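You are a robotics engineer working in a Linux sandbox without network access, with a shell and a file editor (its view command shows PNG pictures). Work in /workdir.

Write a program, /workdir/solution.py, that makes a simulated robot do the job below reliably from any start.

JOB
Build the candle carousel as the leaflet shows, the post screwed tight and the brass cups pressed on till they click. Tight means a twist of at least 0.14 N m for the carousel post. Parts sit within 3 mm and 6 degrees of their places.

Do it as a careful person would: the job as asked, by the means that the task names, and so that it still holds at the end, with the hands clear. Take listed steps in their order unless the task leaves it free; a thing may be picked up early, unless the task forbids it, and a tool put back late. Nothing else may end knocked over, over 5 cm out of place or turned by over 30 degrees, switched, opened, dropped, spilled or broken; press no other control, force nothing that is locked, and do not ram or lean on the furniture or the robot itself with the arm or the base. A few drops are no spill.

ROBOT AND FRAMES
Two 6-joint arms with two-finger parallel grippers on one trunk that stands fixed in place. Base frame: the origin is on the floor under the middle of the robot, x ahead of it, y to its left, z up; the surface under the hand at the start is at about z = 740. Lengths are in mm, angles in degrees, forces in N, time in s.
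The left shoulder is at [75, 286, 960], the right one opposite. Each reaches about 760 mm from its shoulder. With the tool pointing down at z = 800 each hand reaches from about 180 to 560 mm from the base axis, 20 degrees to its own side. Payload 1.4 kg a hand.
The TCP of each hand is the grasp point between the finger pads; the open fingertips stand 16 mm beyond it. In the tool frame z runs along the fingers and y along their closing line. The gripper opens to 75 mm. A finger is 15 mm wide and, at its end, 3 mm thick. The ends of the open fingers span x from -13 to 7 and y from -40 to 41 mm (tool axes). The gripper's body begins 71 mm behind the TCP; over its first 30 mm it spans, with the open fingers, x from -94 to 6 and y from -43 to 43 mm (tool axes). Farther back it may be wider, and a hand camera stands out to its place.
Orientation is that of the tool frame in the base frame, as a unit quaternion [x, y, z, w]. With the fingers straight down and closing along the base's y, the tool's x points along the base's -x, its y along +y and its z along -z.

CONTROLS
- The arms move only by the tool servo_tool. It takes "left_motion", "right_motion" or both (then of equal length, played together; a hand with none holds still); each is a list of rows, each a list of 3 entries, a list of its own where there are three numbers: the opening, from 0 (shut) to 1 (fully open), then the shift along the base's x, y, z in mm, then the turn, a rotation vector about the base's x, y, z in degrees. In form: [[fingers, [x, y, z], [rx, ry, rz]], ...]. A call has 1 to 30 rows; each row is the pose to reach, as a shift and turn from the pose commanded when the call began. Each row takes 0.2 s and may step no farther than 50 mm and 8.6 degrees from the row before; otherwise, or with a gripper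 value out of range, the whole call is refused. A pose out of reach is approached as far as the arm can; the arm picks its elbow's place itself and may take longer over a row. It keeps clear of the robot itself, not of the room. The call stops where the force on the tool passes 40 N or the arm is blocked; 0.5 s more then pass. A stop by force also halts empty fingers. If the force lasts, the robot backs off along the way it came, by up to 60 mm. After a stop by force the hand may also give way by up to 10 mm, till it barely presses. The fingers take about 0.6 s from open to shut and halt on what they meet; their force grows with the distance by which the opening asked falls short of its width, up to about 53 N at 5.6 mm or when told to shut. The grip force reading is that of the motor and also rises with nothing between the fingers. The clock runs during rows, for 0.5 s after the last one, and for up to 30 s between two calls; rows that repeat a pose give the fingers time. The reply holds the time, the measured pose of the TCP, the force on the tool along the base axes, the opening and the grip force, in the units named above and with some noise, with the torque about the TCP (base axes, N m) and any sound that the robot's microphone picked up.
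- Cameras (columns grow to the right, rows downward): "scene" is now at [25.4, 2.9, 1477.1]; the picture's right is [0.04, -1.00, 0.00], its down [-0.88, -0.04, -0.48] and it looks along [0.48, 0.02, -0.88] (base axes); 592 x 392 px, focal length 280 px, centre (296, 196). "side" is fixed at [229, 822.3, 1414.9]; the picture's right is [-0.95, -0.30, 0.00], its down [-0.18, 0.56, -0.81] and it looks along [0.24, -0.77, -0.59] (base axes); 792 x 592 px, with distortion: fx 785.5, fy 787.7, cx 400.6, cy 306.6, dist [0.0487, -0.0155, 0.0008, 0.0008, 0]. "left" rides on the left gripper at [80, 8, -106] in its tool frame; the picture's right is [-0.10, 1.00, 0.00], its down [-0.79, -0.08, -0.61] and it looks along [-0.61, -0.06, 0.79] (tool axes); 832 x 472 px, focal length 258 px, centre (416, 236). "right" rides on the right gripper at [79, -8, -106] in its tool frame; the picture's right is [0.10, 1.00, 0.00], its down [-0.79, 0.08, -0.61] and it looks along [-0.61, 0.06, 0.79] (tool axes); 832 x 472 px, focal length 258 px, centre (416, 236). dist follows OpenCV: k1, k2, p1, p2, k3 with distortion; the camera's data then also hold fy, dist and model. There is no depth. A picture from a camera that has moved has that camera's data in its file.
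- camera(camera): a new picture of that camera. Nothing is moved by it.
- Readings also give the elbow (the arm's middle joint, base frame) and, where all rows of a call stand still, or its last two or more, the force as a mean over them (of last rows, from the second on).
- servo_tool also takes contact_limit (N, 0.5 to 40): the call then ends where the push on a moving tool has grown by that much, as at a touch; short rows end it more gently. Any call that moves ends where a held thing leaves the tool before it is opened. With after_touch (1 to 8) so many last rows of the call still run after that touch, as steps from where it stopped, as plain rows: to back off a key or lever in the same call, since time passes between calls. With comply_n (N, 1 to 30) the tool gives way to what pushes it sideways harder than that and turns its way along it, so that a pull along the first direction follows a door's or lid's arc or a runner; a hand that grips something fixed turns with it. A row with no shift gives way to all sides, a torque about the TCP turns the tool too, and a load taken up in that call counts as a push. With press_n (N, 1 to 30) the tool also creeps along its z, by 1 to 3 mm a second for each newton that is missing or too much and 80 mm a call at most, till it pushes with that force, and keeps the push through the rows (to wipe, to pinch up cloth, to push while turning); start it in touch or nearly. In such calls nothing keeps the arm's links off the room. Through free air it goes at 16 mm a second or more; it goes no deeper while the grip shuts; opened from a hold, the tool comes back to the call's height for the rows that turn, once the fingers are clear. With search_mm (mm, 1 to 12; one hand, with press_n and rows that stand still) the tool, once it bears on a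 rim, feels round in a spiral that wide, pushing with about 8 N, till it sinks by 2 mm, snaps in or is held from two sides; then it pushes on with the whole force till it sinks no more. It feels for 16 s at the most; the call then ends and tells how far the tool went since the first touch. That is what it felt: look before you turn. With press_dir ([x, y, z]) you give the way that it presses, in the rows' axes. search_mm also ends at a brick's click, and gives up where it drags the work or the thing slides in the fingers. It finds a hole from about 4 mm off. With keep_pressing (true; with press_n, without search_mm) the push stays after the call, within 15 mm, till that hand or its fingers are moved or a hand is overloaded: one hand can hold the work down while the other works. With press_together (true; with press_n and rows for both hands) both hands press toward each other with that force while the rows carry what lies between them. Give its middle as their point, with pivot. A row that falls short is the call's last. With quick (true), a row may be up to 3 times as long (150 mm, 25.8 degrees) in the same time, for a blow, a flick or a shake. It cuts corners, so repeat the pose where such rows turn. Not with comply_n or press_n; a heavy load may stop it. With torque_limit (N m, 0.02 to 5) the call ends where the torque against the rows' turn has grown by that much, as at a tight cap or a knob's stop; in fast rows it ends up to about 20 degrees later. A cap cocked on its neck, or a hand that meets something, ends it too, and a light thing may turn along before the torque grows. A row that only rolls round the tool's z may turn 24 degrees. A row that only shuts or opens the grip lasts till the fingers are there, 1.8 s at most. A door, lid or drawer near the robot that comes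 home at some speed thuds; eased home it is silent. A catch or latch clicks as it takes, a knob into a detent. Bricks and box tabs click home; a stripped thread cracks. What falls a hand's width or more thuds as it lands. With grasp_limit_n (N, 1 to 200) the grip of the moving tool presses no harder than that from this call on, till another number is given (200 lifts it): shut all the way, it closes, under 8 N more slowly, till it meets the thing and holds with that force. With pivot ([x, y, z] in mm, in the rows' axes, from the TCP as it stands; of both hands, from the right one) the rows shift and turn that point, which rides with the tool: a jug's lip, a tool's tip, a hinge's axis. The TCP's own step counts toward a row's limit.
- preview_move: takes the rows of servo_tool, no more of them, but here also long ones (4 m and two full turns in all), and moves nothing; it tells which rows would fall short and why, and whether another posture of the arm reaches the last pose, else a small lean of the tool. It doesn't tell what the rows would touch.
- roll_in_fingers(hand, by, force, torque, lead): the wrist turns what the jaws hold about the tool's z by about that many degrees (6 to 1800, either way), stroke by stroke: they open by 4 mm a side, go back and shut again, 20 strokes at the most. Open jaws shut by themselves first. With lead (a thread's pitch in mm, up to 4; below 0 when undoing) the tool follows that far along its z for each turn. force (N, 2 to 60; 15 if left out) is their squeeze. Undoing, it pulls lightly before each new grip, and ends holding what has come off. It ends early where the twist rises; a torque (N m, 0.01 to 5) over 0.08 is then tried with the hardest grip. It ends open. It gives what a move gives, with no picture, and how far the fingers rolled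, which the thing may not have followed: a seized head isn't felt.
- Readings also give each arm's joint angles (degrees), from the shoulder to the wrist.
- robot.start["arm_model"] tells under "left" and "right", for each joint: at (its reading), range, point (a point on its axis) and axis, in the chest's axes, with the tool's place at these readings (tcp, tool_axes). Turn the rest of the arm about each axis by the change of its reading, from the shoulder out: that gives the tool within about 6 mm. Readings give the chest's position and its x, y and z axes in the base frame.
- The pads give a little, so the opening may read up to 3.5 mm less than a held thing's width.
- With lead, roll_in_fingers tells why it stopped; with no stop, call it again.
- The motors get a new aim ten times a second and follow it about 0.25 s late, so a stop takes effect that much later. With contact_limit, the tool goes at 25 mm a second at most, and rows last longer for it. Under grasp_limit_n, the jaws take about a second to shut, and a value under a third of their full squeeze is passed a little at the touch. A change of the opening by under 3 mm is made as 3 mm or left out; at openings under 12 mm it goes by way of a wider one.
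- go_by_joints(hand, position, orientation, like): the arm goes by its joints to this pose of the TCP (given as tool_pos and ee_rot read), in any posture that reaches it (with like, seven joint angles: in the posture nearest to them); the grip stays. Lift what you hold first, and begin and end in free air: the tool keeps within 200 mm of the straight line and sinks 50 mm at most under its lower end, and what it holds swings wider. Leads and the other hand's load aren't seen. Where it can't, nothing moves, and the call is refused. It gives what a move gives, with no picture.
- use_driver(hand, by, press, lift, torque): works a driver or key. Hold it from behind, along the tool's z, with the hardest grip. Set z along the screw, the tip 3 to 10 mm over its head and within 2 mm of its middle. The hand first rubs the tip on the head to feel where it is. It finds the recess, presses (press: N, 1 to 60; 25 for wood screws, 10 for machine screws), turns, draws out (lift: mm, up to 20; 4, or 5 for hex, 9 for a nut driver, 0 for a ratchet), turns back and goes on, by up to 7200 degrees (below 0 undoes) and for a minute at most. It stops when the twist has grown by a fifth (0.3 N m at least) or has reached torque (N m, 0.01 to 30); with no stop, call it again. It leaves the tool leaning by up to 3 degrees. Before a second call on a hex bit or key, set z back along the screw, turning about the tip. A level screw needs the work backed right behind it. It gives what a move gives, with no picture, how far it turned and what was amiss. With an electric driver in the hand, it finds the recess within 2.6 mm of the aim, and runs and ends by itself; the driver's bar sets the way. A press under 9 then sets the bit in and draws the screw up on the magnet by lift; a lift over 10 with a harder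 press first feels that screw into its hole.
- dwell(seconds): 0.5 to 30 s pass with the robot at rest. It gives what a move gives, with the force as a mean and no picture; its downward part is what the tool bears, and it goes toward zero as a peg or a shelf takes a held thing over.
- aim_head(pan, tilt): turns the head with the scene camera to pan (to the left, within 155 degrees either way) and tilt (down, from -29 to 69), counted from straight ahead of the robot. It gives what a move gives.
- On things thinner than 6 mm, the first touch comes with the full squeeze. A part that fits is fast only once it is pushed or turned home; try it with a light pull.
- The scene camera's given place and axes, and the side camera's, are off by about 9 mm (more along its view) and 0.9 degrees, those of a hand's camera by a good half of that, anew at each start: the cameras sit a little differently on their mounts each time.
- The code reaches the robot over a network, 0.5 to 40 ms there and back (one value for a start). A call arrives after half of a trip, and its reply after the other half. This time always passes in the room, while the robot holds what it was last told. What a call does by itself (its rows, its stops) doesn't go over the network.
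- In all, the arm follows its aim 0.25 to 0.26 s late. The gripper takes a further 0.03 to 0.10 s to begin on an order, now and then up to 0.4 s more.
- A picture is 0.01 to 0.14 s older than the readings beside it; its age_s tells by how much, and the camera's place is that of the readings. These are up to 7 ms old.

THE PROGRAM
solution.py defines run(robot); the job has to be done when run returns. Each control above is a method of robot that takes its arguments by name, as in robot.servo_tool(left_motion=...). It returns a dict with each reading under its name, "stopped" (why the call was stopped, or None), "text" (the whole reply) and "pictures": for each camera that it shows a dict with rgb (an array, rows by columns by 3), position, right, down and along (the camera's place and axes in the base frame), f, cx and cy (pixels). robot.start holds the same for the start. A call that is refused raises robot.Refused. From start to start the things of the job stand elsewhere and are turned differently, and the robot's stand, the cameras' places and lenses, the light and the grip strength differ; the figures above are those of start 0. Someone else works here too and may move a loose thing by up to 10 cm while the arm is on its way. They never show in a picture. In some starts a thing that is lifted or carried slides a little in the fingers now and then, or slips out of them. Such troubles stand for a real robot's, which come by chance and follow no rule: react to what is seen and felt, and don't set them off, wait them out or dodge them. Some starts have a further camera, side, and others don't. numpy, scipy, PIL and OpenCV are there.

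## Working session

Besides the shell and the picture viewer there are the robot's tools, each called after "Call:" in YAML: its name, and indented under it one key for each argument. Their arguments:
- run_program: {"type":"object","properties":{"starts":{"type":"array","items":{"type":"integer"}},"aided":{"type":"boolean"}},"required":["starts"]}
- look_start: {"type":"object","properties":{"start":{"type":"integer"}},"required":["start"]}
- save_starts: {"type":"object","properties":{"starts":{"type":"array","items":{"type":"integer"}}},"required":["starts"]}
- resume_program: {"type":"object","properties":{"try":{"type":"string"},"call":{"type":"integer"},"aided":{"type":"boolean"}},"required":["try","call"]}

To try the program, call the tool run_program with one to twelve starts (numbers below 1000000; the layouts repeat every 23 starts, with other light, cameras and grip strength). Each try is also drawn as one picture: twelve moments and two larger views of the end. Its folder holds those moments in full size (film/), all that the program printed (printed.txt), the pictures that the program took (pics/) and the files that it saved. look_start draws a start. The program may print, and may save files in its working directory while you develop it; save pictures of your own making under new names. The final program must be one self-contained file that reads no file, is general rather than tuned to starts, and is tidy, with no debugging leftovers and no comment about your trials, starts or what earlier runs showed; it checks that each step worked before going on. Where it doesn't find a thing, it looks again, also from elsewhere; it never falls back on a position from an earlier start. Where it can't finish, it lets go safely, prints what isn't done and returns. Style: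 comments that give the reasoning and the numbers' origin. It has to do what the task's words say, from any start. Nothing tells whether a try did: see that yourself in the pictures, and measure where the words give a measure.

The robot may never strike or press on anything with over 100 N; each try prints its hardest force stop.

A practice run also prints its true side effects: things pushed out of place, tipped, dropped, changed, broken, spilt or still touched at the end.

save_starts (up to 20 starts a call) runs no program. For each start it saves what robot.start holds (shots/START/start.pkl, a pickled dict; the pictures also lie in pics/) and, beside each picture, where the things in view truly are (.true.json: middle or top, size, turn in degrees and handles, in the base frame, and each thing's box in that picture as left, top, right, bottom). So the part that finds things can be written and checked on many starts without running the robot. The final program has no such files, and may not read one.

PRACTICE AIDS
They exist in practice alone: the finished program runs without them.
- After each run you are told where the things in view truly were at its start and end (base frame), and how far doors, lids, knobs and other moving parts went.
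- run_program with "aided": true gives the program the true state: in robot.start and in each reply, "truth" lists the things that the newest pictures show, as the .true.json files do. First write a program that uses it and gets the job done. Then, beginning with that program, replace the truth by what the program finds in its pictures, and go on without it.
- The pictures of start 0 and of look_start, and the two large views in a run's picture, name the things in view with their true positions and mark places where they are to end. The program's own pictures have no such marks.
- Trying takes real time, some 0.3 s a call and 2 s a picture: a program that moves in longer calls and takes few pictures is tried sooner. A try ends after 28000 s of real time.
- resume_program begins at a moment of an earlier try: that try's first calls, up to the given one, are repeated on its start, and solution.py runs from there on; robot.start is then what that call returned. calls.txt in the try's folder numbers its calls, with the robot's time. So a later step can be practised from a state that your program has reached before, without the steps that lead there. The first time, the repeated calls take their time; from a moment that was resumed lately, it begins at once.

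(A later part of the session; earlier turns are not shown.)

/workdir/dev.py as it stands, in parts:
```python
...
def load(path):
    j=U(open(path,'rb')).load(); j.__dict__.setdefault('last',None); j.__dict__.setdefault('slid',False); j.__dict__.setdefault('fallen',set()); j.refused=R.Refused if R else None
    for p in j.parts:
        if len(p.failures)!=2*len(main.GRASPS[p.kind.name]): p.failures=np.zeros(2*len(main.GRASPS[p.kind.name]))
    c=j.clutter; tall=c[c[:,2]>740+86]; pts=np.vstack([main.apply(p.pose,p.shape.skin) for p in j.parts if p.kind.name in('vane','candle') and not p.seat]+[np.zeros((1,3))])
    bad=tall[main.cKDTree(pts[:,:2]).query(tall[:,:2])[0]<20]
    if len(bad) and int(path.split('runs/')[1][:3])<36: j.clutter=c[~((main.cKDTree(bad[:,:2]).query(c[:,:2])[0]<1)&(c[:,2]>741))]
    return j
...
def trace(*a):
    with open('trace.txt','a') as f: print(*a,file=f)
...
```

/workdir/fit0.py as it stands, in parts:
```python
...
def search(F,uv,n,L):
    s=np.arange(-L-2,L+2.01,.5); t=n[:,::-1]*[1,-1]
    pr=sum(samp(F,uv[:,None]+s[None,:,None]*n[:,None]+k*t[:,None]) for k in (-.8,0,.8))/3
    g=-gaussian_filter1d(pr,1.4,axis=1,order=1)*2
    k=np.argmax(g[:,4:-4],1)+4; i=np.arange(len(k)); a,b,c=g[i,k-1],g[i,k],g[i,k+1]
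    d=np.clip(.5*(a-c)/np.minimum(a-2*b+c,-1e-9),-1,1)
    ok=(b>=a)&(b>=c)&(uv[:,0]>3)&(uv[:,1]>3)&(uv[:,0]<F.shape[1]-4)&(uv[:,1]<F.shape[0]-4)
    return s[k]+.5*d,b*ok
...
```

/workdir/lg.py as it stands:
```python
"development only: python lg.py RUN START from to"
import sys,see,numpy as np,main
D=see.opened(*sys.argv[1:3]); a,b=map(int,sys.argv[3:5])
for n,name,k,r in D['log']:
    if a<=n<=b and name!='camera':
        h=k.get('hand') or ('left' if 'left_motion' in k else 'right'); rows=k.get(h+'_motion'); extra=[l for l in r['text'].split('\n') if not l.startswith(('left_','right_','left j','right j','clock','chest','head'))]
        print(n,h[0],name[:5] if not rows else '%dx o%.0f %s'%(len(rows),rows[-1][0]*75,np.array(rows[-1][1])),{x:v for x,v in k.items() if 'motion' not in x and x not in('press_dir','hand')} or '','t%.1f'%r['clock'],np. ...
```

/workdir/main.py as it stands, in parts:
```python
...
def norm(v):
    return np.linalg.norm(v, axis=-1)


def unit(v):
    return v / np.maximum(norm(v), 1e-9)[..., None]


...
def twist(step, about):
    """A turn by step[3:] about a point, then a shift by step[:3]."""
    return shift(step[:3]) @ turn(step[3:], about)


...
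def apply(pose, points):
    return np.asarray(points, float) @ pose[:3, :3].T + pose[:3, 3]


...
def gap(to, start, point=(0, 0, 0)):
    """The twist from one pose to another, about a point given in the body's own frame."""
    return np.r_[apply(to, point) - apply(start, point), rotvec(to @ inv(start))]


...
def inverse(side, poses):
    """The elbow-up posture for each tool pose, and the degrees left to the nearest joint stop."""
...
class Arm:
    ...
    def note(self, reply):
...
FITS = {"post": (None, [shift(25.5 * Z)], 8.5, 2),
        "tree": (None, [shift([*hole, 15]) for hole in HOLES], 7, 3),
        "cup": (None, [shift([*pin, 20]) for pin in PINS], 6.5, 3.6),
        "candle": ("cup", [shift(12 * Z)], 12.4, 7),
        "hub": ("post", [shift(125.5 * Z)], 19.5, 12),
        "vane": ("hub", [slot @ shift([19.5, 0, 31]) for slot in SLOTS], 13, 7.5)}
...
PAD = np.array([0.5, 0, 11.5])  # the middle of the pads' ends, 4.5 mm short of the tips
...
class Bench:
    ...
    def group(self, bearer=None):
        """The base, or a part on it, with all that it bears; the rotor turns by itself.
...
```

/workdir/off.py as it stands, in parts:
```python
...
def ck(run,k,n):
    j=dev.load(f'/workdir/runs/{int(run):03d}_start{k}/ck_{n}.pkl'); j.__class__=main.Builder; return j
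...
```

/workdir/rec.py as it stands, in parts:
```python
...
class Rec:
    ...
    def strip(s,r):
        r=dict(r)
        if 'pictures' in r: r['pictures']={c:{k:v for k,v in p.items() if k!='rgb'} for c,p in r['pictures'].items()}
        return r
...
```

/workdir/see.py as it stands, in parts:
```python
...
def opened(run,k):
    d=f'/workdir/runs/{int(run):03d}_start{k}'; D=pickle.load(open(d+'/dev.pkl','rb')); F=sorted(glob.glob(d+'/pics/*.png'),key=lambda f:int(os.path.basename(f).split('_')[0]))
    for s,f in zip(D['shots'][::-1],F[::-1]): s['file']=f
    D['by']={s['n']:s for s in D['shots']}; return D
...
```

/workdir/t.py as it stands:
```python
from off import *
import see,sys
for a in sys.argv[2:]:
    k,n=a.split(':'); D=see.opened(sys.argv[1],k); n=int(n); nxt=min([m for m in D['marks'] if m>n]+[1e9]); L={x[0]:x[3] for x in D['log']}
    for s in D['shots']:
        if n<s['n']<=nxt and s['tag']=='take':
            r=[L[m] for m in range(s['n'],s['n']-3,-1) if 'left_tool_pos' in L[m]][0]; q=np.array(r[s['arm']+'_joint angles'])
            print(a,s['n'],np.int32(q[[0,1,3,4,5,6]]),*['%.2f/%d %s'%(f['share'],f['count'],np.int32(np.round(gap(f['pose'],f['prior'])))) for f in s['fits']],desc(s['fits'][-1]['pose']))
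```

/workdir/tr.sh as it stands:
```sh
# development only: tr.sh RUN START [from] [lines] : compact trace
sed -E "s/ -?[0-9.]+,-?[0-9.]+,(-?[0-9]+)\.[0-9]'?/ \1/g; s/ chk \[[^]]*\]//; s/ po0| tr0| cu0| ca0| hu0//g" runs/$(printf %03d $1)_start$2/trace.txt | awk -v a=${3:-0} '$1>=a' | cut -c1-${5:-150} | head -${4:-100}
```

```bash
cd /workdir; export OMP_NUM_THREADS=1 OPENBLAS_NUM_THREADS=1; python lg.py 36 1 964 982 160; python t.py 36 1:966; grep -n -i "refus\|row 1" runs/036_start1/calls.txt | cut -c1-400 | head; grep -n "Trouble" runs/036_start1/printed.txt
```

```text
964 l 1x o0 [-0.1 -0.2  3.3]  t1559.7 [243.3 140.5 760.8] F [ 2.8  0.  -0.5] Mz -0.01 w 11.2 stops so far: 1
965 l 2x o22 [0. 0. 0.] {'grasp_limit_n': 200} t1560.9 [243.  140.6 760.5] F [ 0.6  0.4 -0.5] Mz 0.03 w 22.3 stops so far: 1
966 l 6x o22 [ 6.1 -2.1 39.8]  t1562.6 [246.5 138.8 799.2] F [ 1.1  0.2 -0.2] Mz 0.0 w 22.3 stops so far: 1
967 l 26x o22 [-18.7 291.2 179.4]  t1577.6 [228.9 428.7 978.7] F [-0.3  0.  -0.7] Mz 0.01 w 22.3 stops so far: 1
968 r 26x o22 [  31.9  557.6 -142. ]  t1583.5 [251.  123.7 831.7] F [ 0.3 -0.1  0.4] Mz -0.01 w 23.0 stops so far: 1
970 r 2x o22 [ -2.9  -0.4 -15.8]  t1584.5 [247.4 120.3 815.7] F [-0.1  0.7  0.7] Mz -0.01 w 23.0 stops so far: 1
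971 r 6x o22 [  4.1  10.6 -37.9] {'contact_limit': 20} t1586.7 [250.1 131.1 777.6] F [-0.5  0.1 -0.4] Mz 0.0 w 23.0 stops so far: 1
973 r 2x o22 [ 1.9 -0.2 -0.8]  t1587.7 [251.3 130.6 776.4] F [-0.5 -0.7 -0.1] Mz -0.01 w 23.0 stops so far: 1
974 r 5x o22 [ -1.2   0.4 -13.5] {'contact_limit': 20} t1589.2 [250.9 132.6 763.6] F [-0.5  0.   0.1] Mz 0.02 w 23.0 stops so far: 1
975 r 2x o22 [-0.6 -1.  -0.5]  t1590.2 [250.9 131.5 762.5] F [ 0.5 -0.9  0.7] Mz 0.0 w 23.0 stops so far: 1
976 r 2x o0 [0. 0. 0.] {'grasp_limit_n': 30} t1591.5 [249.4 131.3 760.3] F [-0.2 -0.9  0.5] Mz -0.01 w 11.3 stops so far: 1
977 r 3x o0 [ 0.2 -0.7 29.8]  t1594.2 [249.1 128.5 789. ] F [-0.5 -0.9 -1.9] Mz -0.02 w 11.3 stops so far: 1
978 r 30x o0 [ 146.6 -485.    65.2]  t1600.2 [ 410.3 -274.4  991.9] F [-4.4  0.8 -1.1] Mz 0.0 w 11.3 right hand out of reach, approached as far as the arm can: row 24 (row 24: joint 4 at its end (1 is at the shoulder); short by 32.0 mm and 6.0 degrees) | stops 
979 r 1x o0 [ 0. -0. -0.]  t1601.0 [ 410.7 -274.8  993. ] F [-0.2 -0.6  0.7] Mz 0.01 w 11.3 stops so far: 1
980 r 1x o0 [-0.  0.  0.]  t1601.7 [ 410.7 -275.2  993.1] F [ 4.  -0.9 -0.1] Mz 0.04 w 11.3 stops so far: 1
981 r 9x o0 [-168.1 -122.6    3.1]  t1604.1 [ 242.1 -395.9  997.2] F [ 2.2 -0.6  0.8] Mz 0.02 w 11.3 stops so far: 1
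1:966 969 [62 43 79 41 79 -2] 0.98/116 [-2 -1 -1  0  1  0] (241,117,745) yaw 65 up [ 0.1 -1.   0.2]
1:966 972 [62 47 84 29 78 -1] 0.98/121 [ 1 -1  0  0  0  0] (242,116,744) yaw 65 up [ 0.1 -1.   0.2]
1:Trouble: row 1 steps farther than a row can; nothing moved
```

```bash
cd /workdir; export OMP_NUM_THREADS=1 OPENBLAS_NUM_THREADS=1; cat > e.py <<'E'
from off import *
import see,glob,pickle,re
D=see.opened(36,1); L={x[0]:x for x in D['log']}
print([l for l in L[978][3]['text'].split('\n') if 'reach' in l]); print(L[978][3]['right_joint angles'])
j=ck(36,1,966); arm=j.arms[1]; arm.note(L[977][3]); a=arm.reading
for k,r in enumerate(L[978][2]['right_motion']):
    if k%2 or k>20: print(k+1,inverse(-1,twist(np.r_[r[1],r[2]],a[:3,3])@a)[0])
n=0
for f in glob.glob('runs/03[3-6]*/dev.pkl'):
    for x in pickle.load(open(f,'rb'))['log']:
        m=re.search('out of reach.*',x[3].get('text',''))
        if m: print(f[5:16],x[0],m.group(0)[40:170])
E
python e.py | cut -c1-220 | head -60
```

```text
['right hand out of reach, approached as far as the arm can: row 24 (row 24: joint 4 at its end (1 is at the shoulder); short by 32.0 mm and 6.0 degrees)']
[-13.0, 32.5, 0.0, 70.5, 87.8, 45.7, -23.4]
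2 [63.3 45.2 83.5 36.4 78.6 -1. ]
4 [63.2 40.2 76.8 48.2 78.5 -1.1]
6 [63.1 38.3 67.  59.9 78.5 -1.2]
8 [63.  39.1 55.8 70.3 78.5 -1.3]
10 [62.9 41.5 44.9 78.8 78.5 -1.4]
12 [54.3 40.7 46.1 81.3 74.6 -3.8]
14 [42.  38.7 51.3 82.1 69.2 -7.4]
16 [ 29.7  36.9  56.1  83.2  63.9 -11. ]
18 [ 17.4  35.4  60.4  84.6  58.5 -14.7]
20 [  5.1  34.1  64.5  86.3  53.3 -18.5]
22 [ -7.3  33.   68.3  88.2  48.1 -22.4]
23 [-13.4  32.5  70.2  89.2  45.5 -24.3]
24 [-19.6  32.   72.   90.3  42.9 -26.4]
25 [-25.7  31.5  73.8  91.4  40.4 -28.4]
26 [-29.3  33.8  74.8  92.   38.9 -29.6]
27 [-29.3  40.1  74.6  91.8  39.  -29.5]
28 [-29.3  44.6  75.7  87.9  39.  -29.4]
29 [-29.3  47.2  78.9  82.2  39.  -29.5]
30 [-29.4  50.7  81.2  76.4  39.1 -29.5]
033_start1/ 1005 rm can: row 1 (row 1: the arm can't take that pose from this posture; short by 5.0 mm and 0.0 degrees)
033_start1/ 1006 rm can: row 2 (row 2: the arm can't take that pose from this posture; short by 5.0 mm and 0.0 degrees)
033_start1/ 1007 rm can: row 2 (row 2: the arm can't take that pose from this posture; short by 4.0 mm and 0.0 degrees)
033_start1/ 1008 rm can: row 2 (row 2: the arm can't take that pose from this posture; short by 6.0 mm and 0.0 degrees)
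033_start1/ 1009 rm can: row 2 (row 2: the arm can't take that pose from this posture; short by 5.0 mm and 0.0 degrees)
033_start1/ 1010 rm can: row 2 (row 2: the arm can't take that pose from this posture; short by 5.0 mm and 0.0 degrees)
033_start8/ 645 rm can: row 5 (row 5: joint 4 at its end (1 is at the shoulder); short by 6.0 mm and 0.0 degrees)
033_start7/ 1625 rm can: row 2 (row 2: joint 4 at its end (1 is at the shoulder); short by 9.0 mm and 2.0 degrees)
036_start13 670 rm can: row 2 (row 2: the arm is stretched; short by 6.0 mm and 0.0 degrees)
036_start13 673 rm can: row 2 (row 2: the arm is stretched; short by 5.0 mm and 0.0 degrees)
036_start1/ 978 rm can: row 24 (row 24: joint 4 at its end (1 is at the shoulder); short by 32.0 mm and 6.0 degrees)
```

```bash
cd /workdir; export OMP_NUM_THREADS=1 OPENBLAS_NUM_THREADS=1; cat > e.py <<'E'
from off import *
import pickle,see
S=pickle.load(open('shots/0/start.pkl','rb')); m=S['arm_model']['right']; print([j['range'] for j in m['joints']] if 'joints' in m else m)
for k in (1,6,13,17,19):
  D=see.opened(36,k); out=[]
  for n in sorted(D['marks'])[::6]:
    j=ck(36,k,n)
    for a in j.arms:
        if a not in j.busy: out.append('%s%s'%(a.name[0],np.int32(np.round(gap(a.aim,a.reading)))))
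  print(k,*out)
E
python e.py | cut -c1-420 | head -60
```

```text
{'at': [17.2, 14.96, 0.0, 91.74, 73.36, 90.13, 17.24], 'range': [[-148.0, 173.0], [-88.0, 118.0], [0.0, 0.0], [2.0, 175.0], [-88.0, 88.0], [2.0, 178.0], [-118.0, 118.0]], 'point': [[60.0, -300.0, -40.9], [79.1, -294.1, 0.0], [79.1, -294.1, 0.0], [144.2, -273.9, 255.1], [384.9, -199.4, 242.1], [422.5, -187.8, 168.1], [384.8, -199.6, 132.8]], 'axis': [[0.0, 0.0, 1.0], [-0.2956, 0.9553, 0.0], [0.0, 0.0, 0.0], [-0.2956, 
1 l[-2 -1 -1  0  0  0] r[-2 -1 -1  0  0  1] l[-1  0  1 -1  0  0] r[10  6 10 -1 -3  0] l[ 0  0  2 -1  0  0] r[11  6 11 -1 -3 -1]
6 l[-1 -1  0  0  0  0] l[-1 -1  0  0  0  0] l[-1 -1  0  0  0  0] r[-1 -1  0  0  0  0] l[0 1 1 1 0 0] r[-2  0  1  0  0  1]
13 l[-2  0  1  0  0  0] l[-1 -1  0  0  0  0] l[-2  0  0  0  0  0] l[-1  0  1  0  0  0] l[-2 -2 -4  0  0  0] l[-3  0 -3  0  0  0] l[-2  0 -4  0  0  0] r[-2 -1  0  0  0  0]
17 l[-1  1 -1  0  0  0] l[1 0 0 0 0 0] l[ 1  0  0  0 -1  0] l[ 0 -1  0  0 -1  0] r[ 3  4  6  0 -1  0] r[ 3  4  6  0 -1  0] r[ 3  4  6 -1 -1  1]
19 l[0 1 0 0 0 0] l[0 0 0 0 0 0] l[0 0 1 0 0 0] r[ 0  0 -1  0  0  0] r[-2 -1 -1  0  0  0] r[-1 -3  0  0  0  0]
```

```bash
cd /workdir; export OMP_NUM_THREADS=1 OPENBLAS_NUM_THREADS=1; sh tr.sh 36 19 160 16 230; python - <<'E'
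import see
D=see.opened(36,19)
print([(s['n'],s['tag']) for s in D['shots'] if 290<s['n']<560 and s['tag'] in('install','check')])
E
```

```text
162 tree r 3 =2.5 3s w27.9 43 15 [ 6 6 4 4 0 0 ] 0 0.88
185 tree r 3 =2.5 3s w27.5 44 11 [ 6 5 4 4 2 1 ] 1 0.87
207 tree r 3 =2.6 2s w27.9 42 15 [ 6 6 6 5 3 0 1 ] 1 0.88
232 tree r 2 =4.3 1s w27.5 42 14 [ 6 5 3 3 3 2 3 2 3 3 -0 -0 ] -0 0.86
262 cup r 4 =2.1 6s w23.3 43 13 [ 4 2 2 ] P4 19 0.89
288 cup r 4 =2.1 4s w23.3 41 14 [ 5 5 4 4 2 2 ] P4 19 0.99
318 cup l 5 =2.4 2s w23.1 39 14 [ 7 7 7 7 7 7 7 7 7 7 7 7 7 ] 7 18 20 [ 7 7 7 7 7 7 7 7 7 7 7 7 7 ] 7 20 20 [ 7 7 7 7 7 7 7 7 7 7 7 7 8 ] 8 19 19 [ 7 7 7 7 7 4 2 2 ] P3 15 0.91
400 cup r 1 >10.0 3s w23.3 TROUBLE a cup slipped out of the right hand
443 stock [292.7  41.7] cu1 ca4 hu1 va6 []
443 cup r 2 =5.9 4s w23.3 43 11 [ 11 11 11 11 11 11 11 11 11 10 10 10 10 ] 10 20 19 [ 11 10 10 10 11 11 10 10 10 10 10 11 11 ] 12 20 21 [ 12 11 11 11 11 11 10 10 10 10 10 10 9 ] 11 19 20 [ 11 11 11 11 5 2 2 ] P4 19 0.93
529 candle r 5 =2.1 11s w12.8 48 20 [ 9 8 5 6 ] 6 -1 P1 1 0.82
552 candle r 4 =2.2 4s w12.8 47 20 [ 10 8 8 8 8 5 5 ] 5 -1 P1 1 0.90
579 candle r 5 =2.4 3s w13.0 46 21 [ 10 7 2 2 ] 2 -1 P1 0 0.90
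600 candle r 3 =3.6 1s w12.8 49 16 [ 13 13 12 12 12 12 11 11 11 10 10 11 11 ] 12 28 27 [ 10 8 4 4 ] 4 -1 P1 2 0.85
640 hub r 4 =2.1 1s w69.9 TROUBLE a hub is not where it was
676 stock [292.2  41.3] hu1 va6 []
[(318, 'install'), (400, 'install'), (529, 'install'), (552, 'install')]
```

```bash
cd /workdir; export OMP_NUM_THREADS=1 OPENBLAS_NUM_THREADS=1; python - <<'E'
import see
D=see.opened(36,19)
print([(s['n']) for s in D['shots'] if 443<s['n']<530]); print([(s['n']) for s in D['shots'] if 318<s['n']<401])
E
sh tr.sh 36 19 0 100 2000 | grep -c . ; grep "^318\|^443 cup" runs/036_start19/trace.txt | cut -c1-1000; python see.py 36 19 262 333 400 456 461 529 h=130 z=2
```

```text
[446, 449, 458, 460, 464, 468, 472, 476, 478, 482, 486, 490, 494, 496, 500, 504, 508, 512, 514, 518, 521, 529]
[321, 324, 329, 331, 335, 339, 343, 347, 349, 353, 357, 361, 365, 367, 371, 375, 379, 383, 385, 389, 393, 400]
41
318 cup l 5 =2.4 2s w23.1 -1.2,-0.4,39.9' -1.0,-0.9,14.5' [ -0.1,-0.3,7.2 0.3,-0.2,7.3 -0.1,-0.3,7.3 -0.7,-0.7,7.5' -0.7,-0.5,7.3 -0.3,-0.1,7.2 -1.6,-1.2,7.3 -0.8,-0.7,7.5' -0.7,-0.5,7.2 0.0,0.2,7.0 -1.0,-0.9,7.1 -0.7,-0.8,7.5' 0.4,0.1,7.2 ] -0.3,-0.4,7.9 -2.3,2.2,18.9' 1.5,-1.4,20.2' [ 1.4,-1.5,7.0 1.4,-1.5,7.1 1.2,-1.6,7.2 1.9,-0.5,7.6' 1.4,-1.0,7.3 2.8,0.4,7.4 0.5,-1.1,7.4 1.3,-0.7,7.6' 1.2,-0.6,7.3 1.7,0.0,7.4 0.8,-0.9,7.3 1.4,-0.7,7.6' 1.0,-0.9,7.7 ] 2.4,-0.4,7.9 -0.5,0.6,20.1' -1.1,-2.3,20.0' [ 2.4,-3.8,7.1 2.4,-3.8,7.1 2.1,-4.0,7.3 2.7,-3.4,7.8' 1.8,-3.7,7.6 3.1,-2.6,7.4 1.3,-4.1,7.2 2.7,-3.5,7.8' 3.0,-3.2,7.4 3.0,-3.2,7.4 2.5,-3.5,7.4 2.7,-3.4,7.9' 4.5,-2.1,8.0 ] 5.6,-2.7,8.5 2.9,-1.8,19.8' 2.1,-1.1,19.6' [ 0.5,-0.2,7.4 0.5,-0.2,7.6 0.8,0.1,7.6 1.2,0.4,7.4' 0.1,0.5,7.1 -0.1,3.1,4.7 -1.2,1.1,2.6 -0.8,1.6,2.9' ] P3 15 chk [1.2 0.8 0.4] 0.91
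443 cup r 2 =5.9 4s w23.3 2.6,4.5,43.2' -0.8,-2.3,11.6' [ 0.2,0.8,11.5 -0.7,-1.2,11.7 0.7,-0.4,11.1 1.3,0.3,11.5' -0.9,-0.8,11.3 0.2,0.7,11.3 -1.3,-2.0,11.2 -1.5,-1.8,11.0' 0.9,-0.2,11.1 -0.4,0.4,10.8 -0.8,-1.8,10.8 -0.9,-1.4,10.9' 0.5,0.0,10.6 ] -0.0,0.1,10.9 -0.5,-0.5,20.7' 0.3,1.9,19.2' [ 0.5,0.2,11.9 -1.6,-0.9,10.6 -1.3,-0.7,10.5 -0.5,-0.6,10.9' 0.3,1.7,11.2 -0.4,-1.1,11.1 -1.4,-0.8,10.8 -0.7,-0.8,10.9' 0.4,-1.6,10.8 -0.9,-0.6,10.9 -0.1,-1.7,10.8 -1.1,-1.0,11.0' 0.0,-0.2,11.0 ] -0.7,-1.4,12.0 -1.6,-2.2,20.2' 0.9,3.2,21.8' [ 0.4,1.7,12.0 0.6,-0.0,11.4 0.1,0.5,11.3 -0.5,1.0,11.3' 0.8,1.6,11.1 1.0,2.5,11.4 -1.0,-0.8,10.5 -1.4,-0.9,10.4' 0.4,1.0,10.2 0.7,3.6,10.4 -0.4,0.6,10.3 -0.2,1.0,10.1' 1.2,1.4,9.8 ] 0.6,0.7,11.1 -0.3,0.8,19.1' -0.3,2.2,20.6' [ -0.7,-2.4,11.8 -1.2,-2.3,11.6 0.6,-0.4,11.5 0.5,0.2,11.7' 0.0,-2.0,5.8 -0.7,-1.3,2.6 -0.3,-0.8,2.3' ] P4 19 chk [ 2.3 -1.6  0.6] 0.93Traceback (most recent call last):
  File "/workdir/see.py", line 26, in <module>
    s=opened(A[0],k)['by'][int(a)]; last={f['shape']:f for f in s['fits']}; h=int(o.get('h',90))
      ~~~~~~~~~~~~~~~~~~~~^^^^^^^^
KeyError: 333
```

```bash
cd /workdir; export OMP_NUM_THREADS=1 OPENBLAS_NUM_THREADS=1; python see.py 36 19 318 335 400 446 460 529 h=130 z=2
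```

```text
(no output)
```

View /workdir/v/a.png

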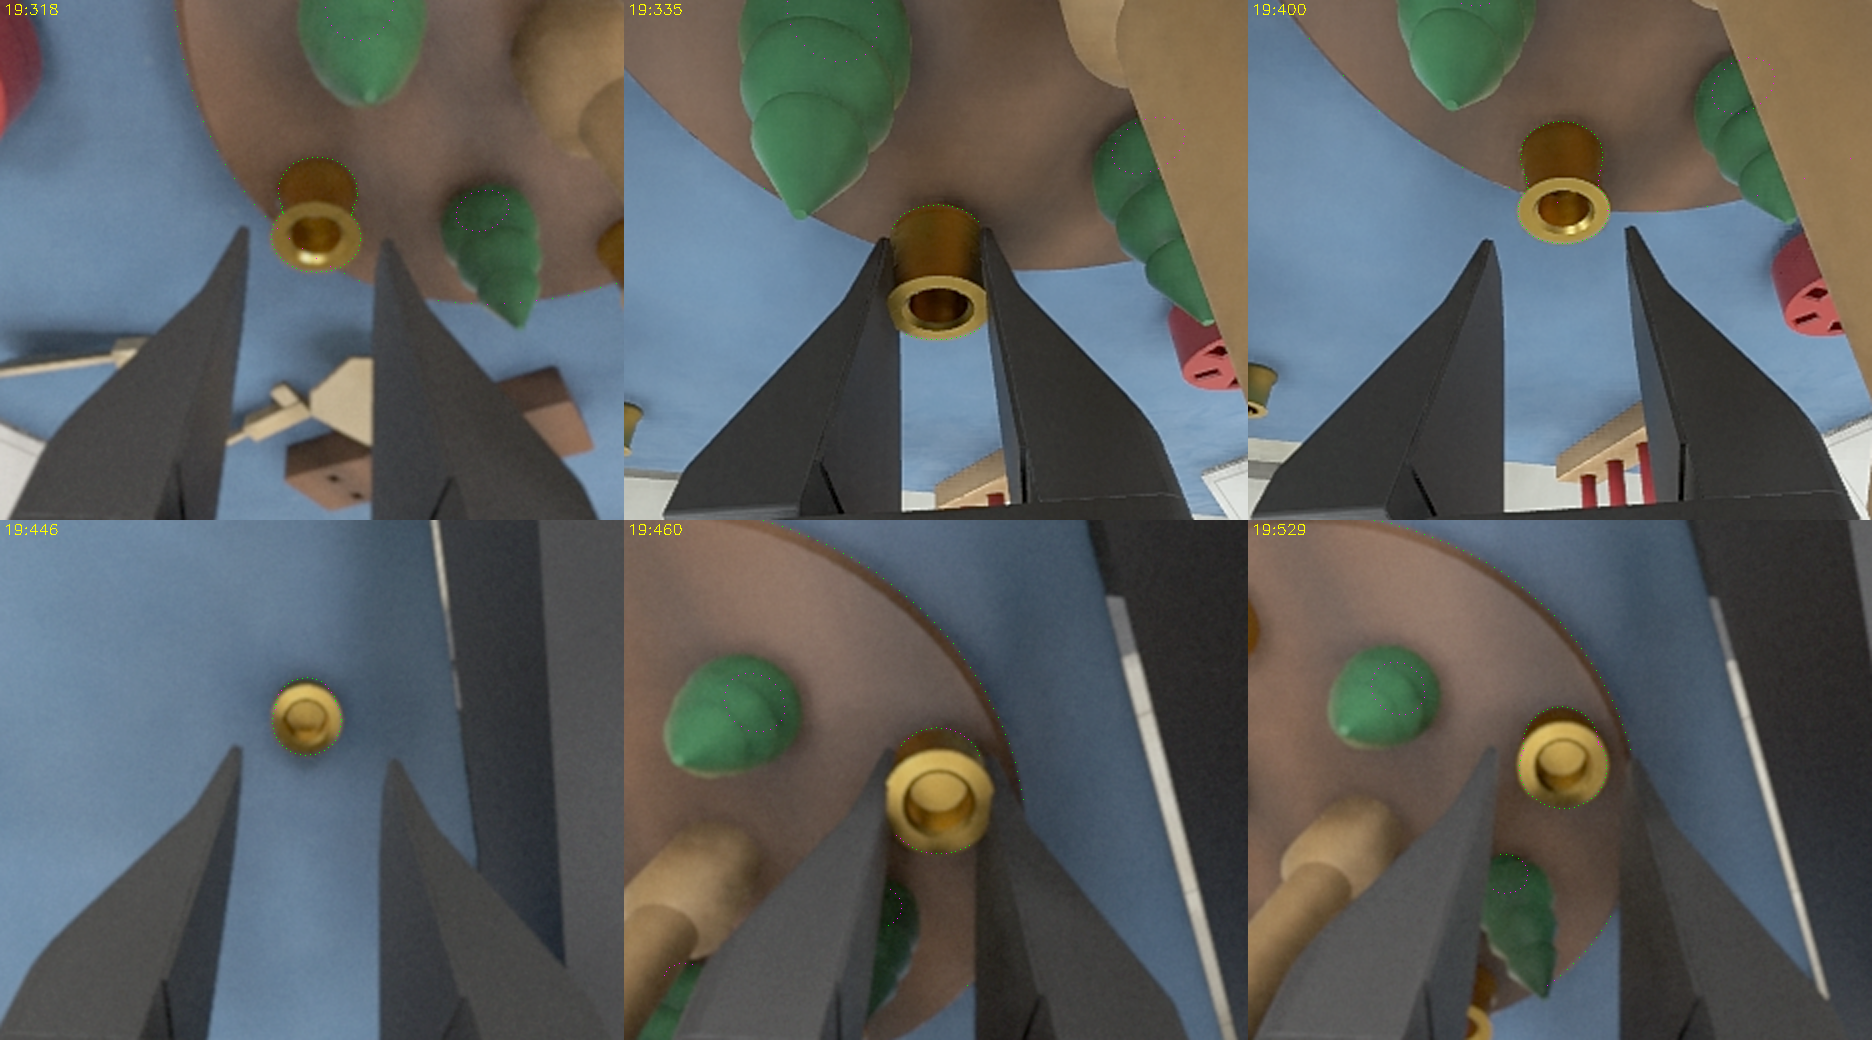

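```bash
cd /workdir; export OMP_NUM_THREADS=1 OPENBLAS_NUM_THREADS=1; cat > e.py <<'E'
from off import *
import see,re,pickle,os
rows=[]
for d in sorted(glob.glob('runs/03[3-6]_*')):
    if not os.path.exists(d+'/trace.txt'): continue
    D=pickle.load(open(d+'/dev.pkl','rb')); M=sorted(D['marks'])
    for l in open(d+'/trace.txt'):
        w=l.split()
        if len(w)<6 or w[4][0]!='=' or 'TROUBLE' in l: continue
        n=int(w[0]); nxt=min([m for m in M if m>n]+[1e9]); S=[s for s in D['shots'] if n<s['n']<=nxt and s['tag']=='observe']
        tries=re.findall(r"\[ ((?:-?[\d.]+,-?[\d.]+,-?[\d.]+'? )+)\]",l)
        T=[[(np.array(eval(x.strip("'"))),x.endswith("'")) for x in t.split()] for t in tries]
        if not T or not S: continue
        fin=T[-1][-1][0]; s=S[-1]; ray=unit(apply(s['tool'],PAD)-s['eye'][:3,3]); hz=unit(ray[:2]); slope=-ray[2]/norm(ray[:2])
        obs=[m[2] for t in T for m,o in t if o and m[2]>FITS[w[1]][3]]
        rows.append((w[1],d[5:],n,w[3],len(T),sum(map(len,T)),slope,np.median(obs[-4:]) if obs else np.nan,fin[:2]@hz,np.cross([*hz,0],fin)[2],fin[2]))
pickle.dump(rows,open('v/rows.pkl','wb'))
for k in FITS:
    R=[r for r in rows if r[0]==k]; a=np.array([r[4:] for r in R],float); print(k,len(R),'tries',np.bincount(a[:,0].astype(int))[1:],'along %.1f+-%.1f across %.1f+-%.1f'%(a[:,4].mean(),a[:,4].std(),a[:,5].mean(),a[:,5].std()))
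    for r in R:
        if r[4]>1 and k in('cup','vane'): print('   ',r[1],r[2],'g'+r[3],'x%d'%r[4],'slope %.1f rest %.1f along %.1f across %.1f z %.1f'%r[6:])
E
python e.py
```

```text
post 9 tries [9] along -0.3+-0.6 across -0.0+-0.1
tree 36 tries [30  6] along -0.1+-0.5 across 0.0+-0.3
cup 36 tries [29  2  0  5] along -1.2+-0.9 across 0.0+-0.3
    036_start1 375 g5 x4 slope 0.6 rest 5.8 along -2.2 across 0.3 z 1.5
    036_start1 458 g6 x2 slope 0.4 rest nan along 1.6 across 0.2 z 2.2
    036_start17 359 g5 x2 slope 0.7 rest 6.7 along -1.6 across 0.2 z 1.7
    036_start17 412 g5 x4 slope 0.7 rest 7.2 along -2.2 across -0.1 z 2.5
    036_start17 591 g7 x4 slope 0.3 rest 6.9 along -2.4 across -0.0 z 2.0
    036_start19 318 g5 x4 slope 0.8 rest 7.8 along -1.8 across -0.0 z 2.9
    036_start19 443 g2 x4 slope 2.6 rest 10.9 along -0.9 across 0.0 z 2.3
candle 36 tries [28  3  2  0  3] along 2.3+-2.0 across 0.1+-0.4
hub 8 tries [6 2] along 1.1+-0.9 across -0.2+-0.5
vane 48 tries [32  9  1  5  0  1] along -0.8+-1.1 across -0.1+-0.3
    033_start3 886 g3 x4 slope 0.9 rest 12.9 along -2.6 across 0.1 z 2.8
    033_start3 975 g4 x2 slope 0.6 rest 11.0 along 0.8 across -0.6 z -1.9
    033_start3 1264 g3 x4 slope 0.8 rest 15.8 along -2.5 across 0.6 z 1.6
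    033_start3 1407 g3 x4 slope 0.8 rest 14.6 along -2.3 across -0.4 z 2.6
    033_start7 1066 g3 x3 slope 0.9 rest 15.1 along -2.1 across 0.2 z 3.0
    033_start7 1158 g3 x2 slope 0.9 rest 14.8 along -2.5 across -0.3 z 2.9
    033_start7 1305 g3 x6 slope 0.9 rest 14.6 along -2.9 across -0.7 z 2.8
    033_start7 1490 g2 x2 slope 1.3 rest 12.2 along -1.6 across 0.4 z 2.2
    033_start8 584 g3 x4 slope 0.9 rest 15.8 along -2.0 across 0.0 z 2.9
    036_start1 683 g5 x2 slope 0.3 rest 13.6 along -2.3 across 0.6 z 4.7
    036_start1 774 g5 x2 slope 0.3 rest 13.4 along -2.1 across -0.2 z 1.2
    036_start17 842 g5 x2 slope 0.4 rest 12.4 along -1.0 across -0.3 z 6.8
    036_start19 1071 g3 x4 slope 0.9 rest 15.1 along -2.2 across -0.2 z 2.9
    036_start6 588 g3 x2 slope 0.9 rest 14.8 along -2.1 across 0.1 z 2.8
    036_start6 817 g3 x2 slope 0.9 rest 13.8 along -1.3 across 0.0 z 1.8
    036_start6 891 g4 x2 slope 0.6 rest 13.1 along -1.3 across 0.0 z 2.8
```

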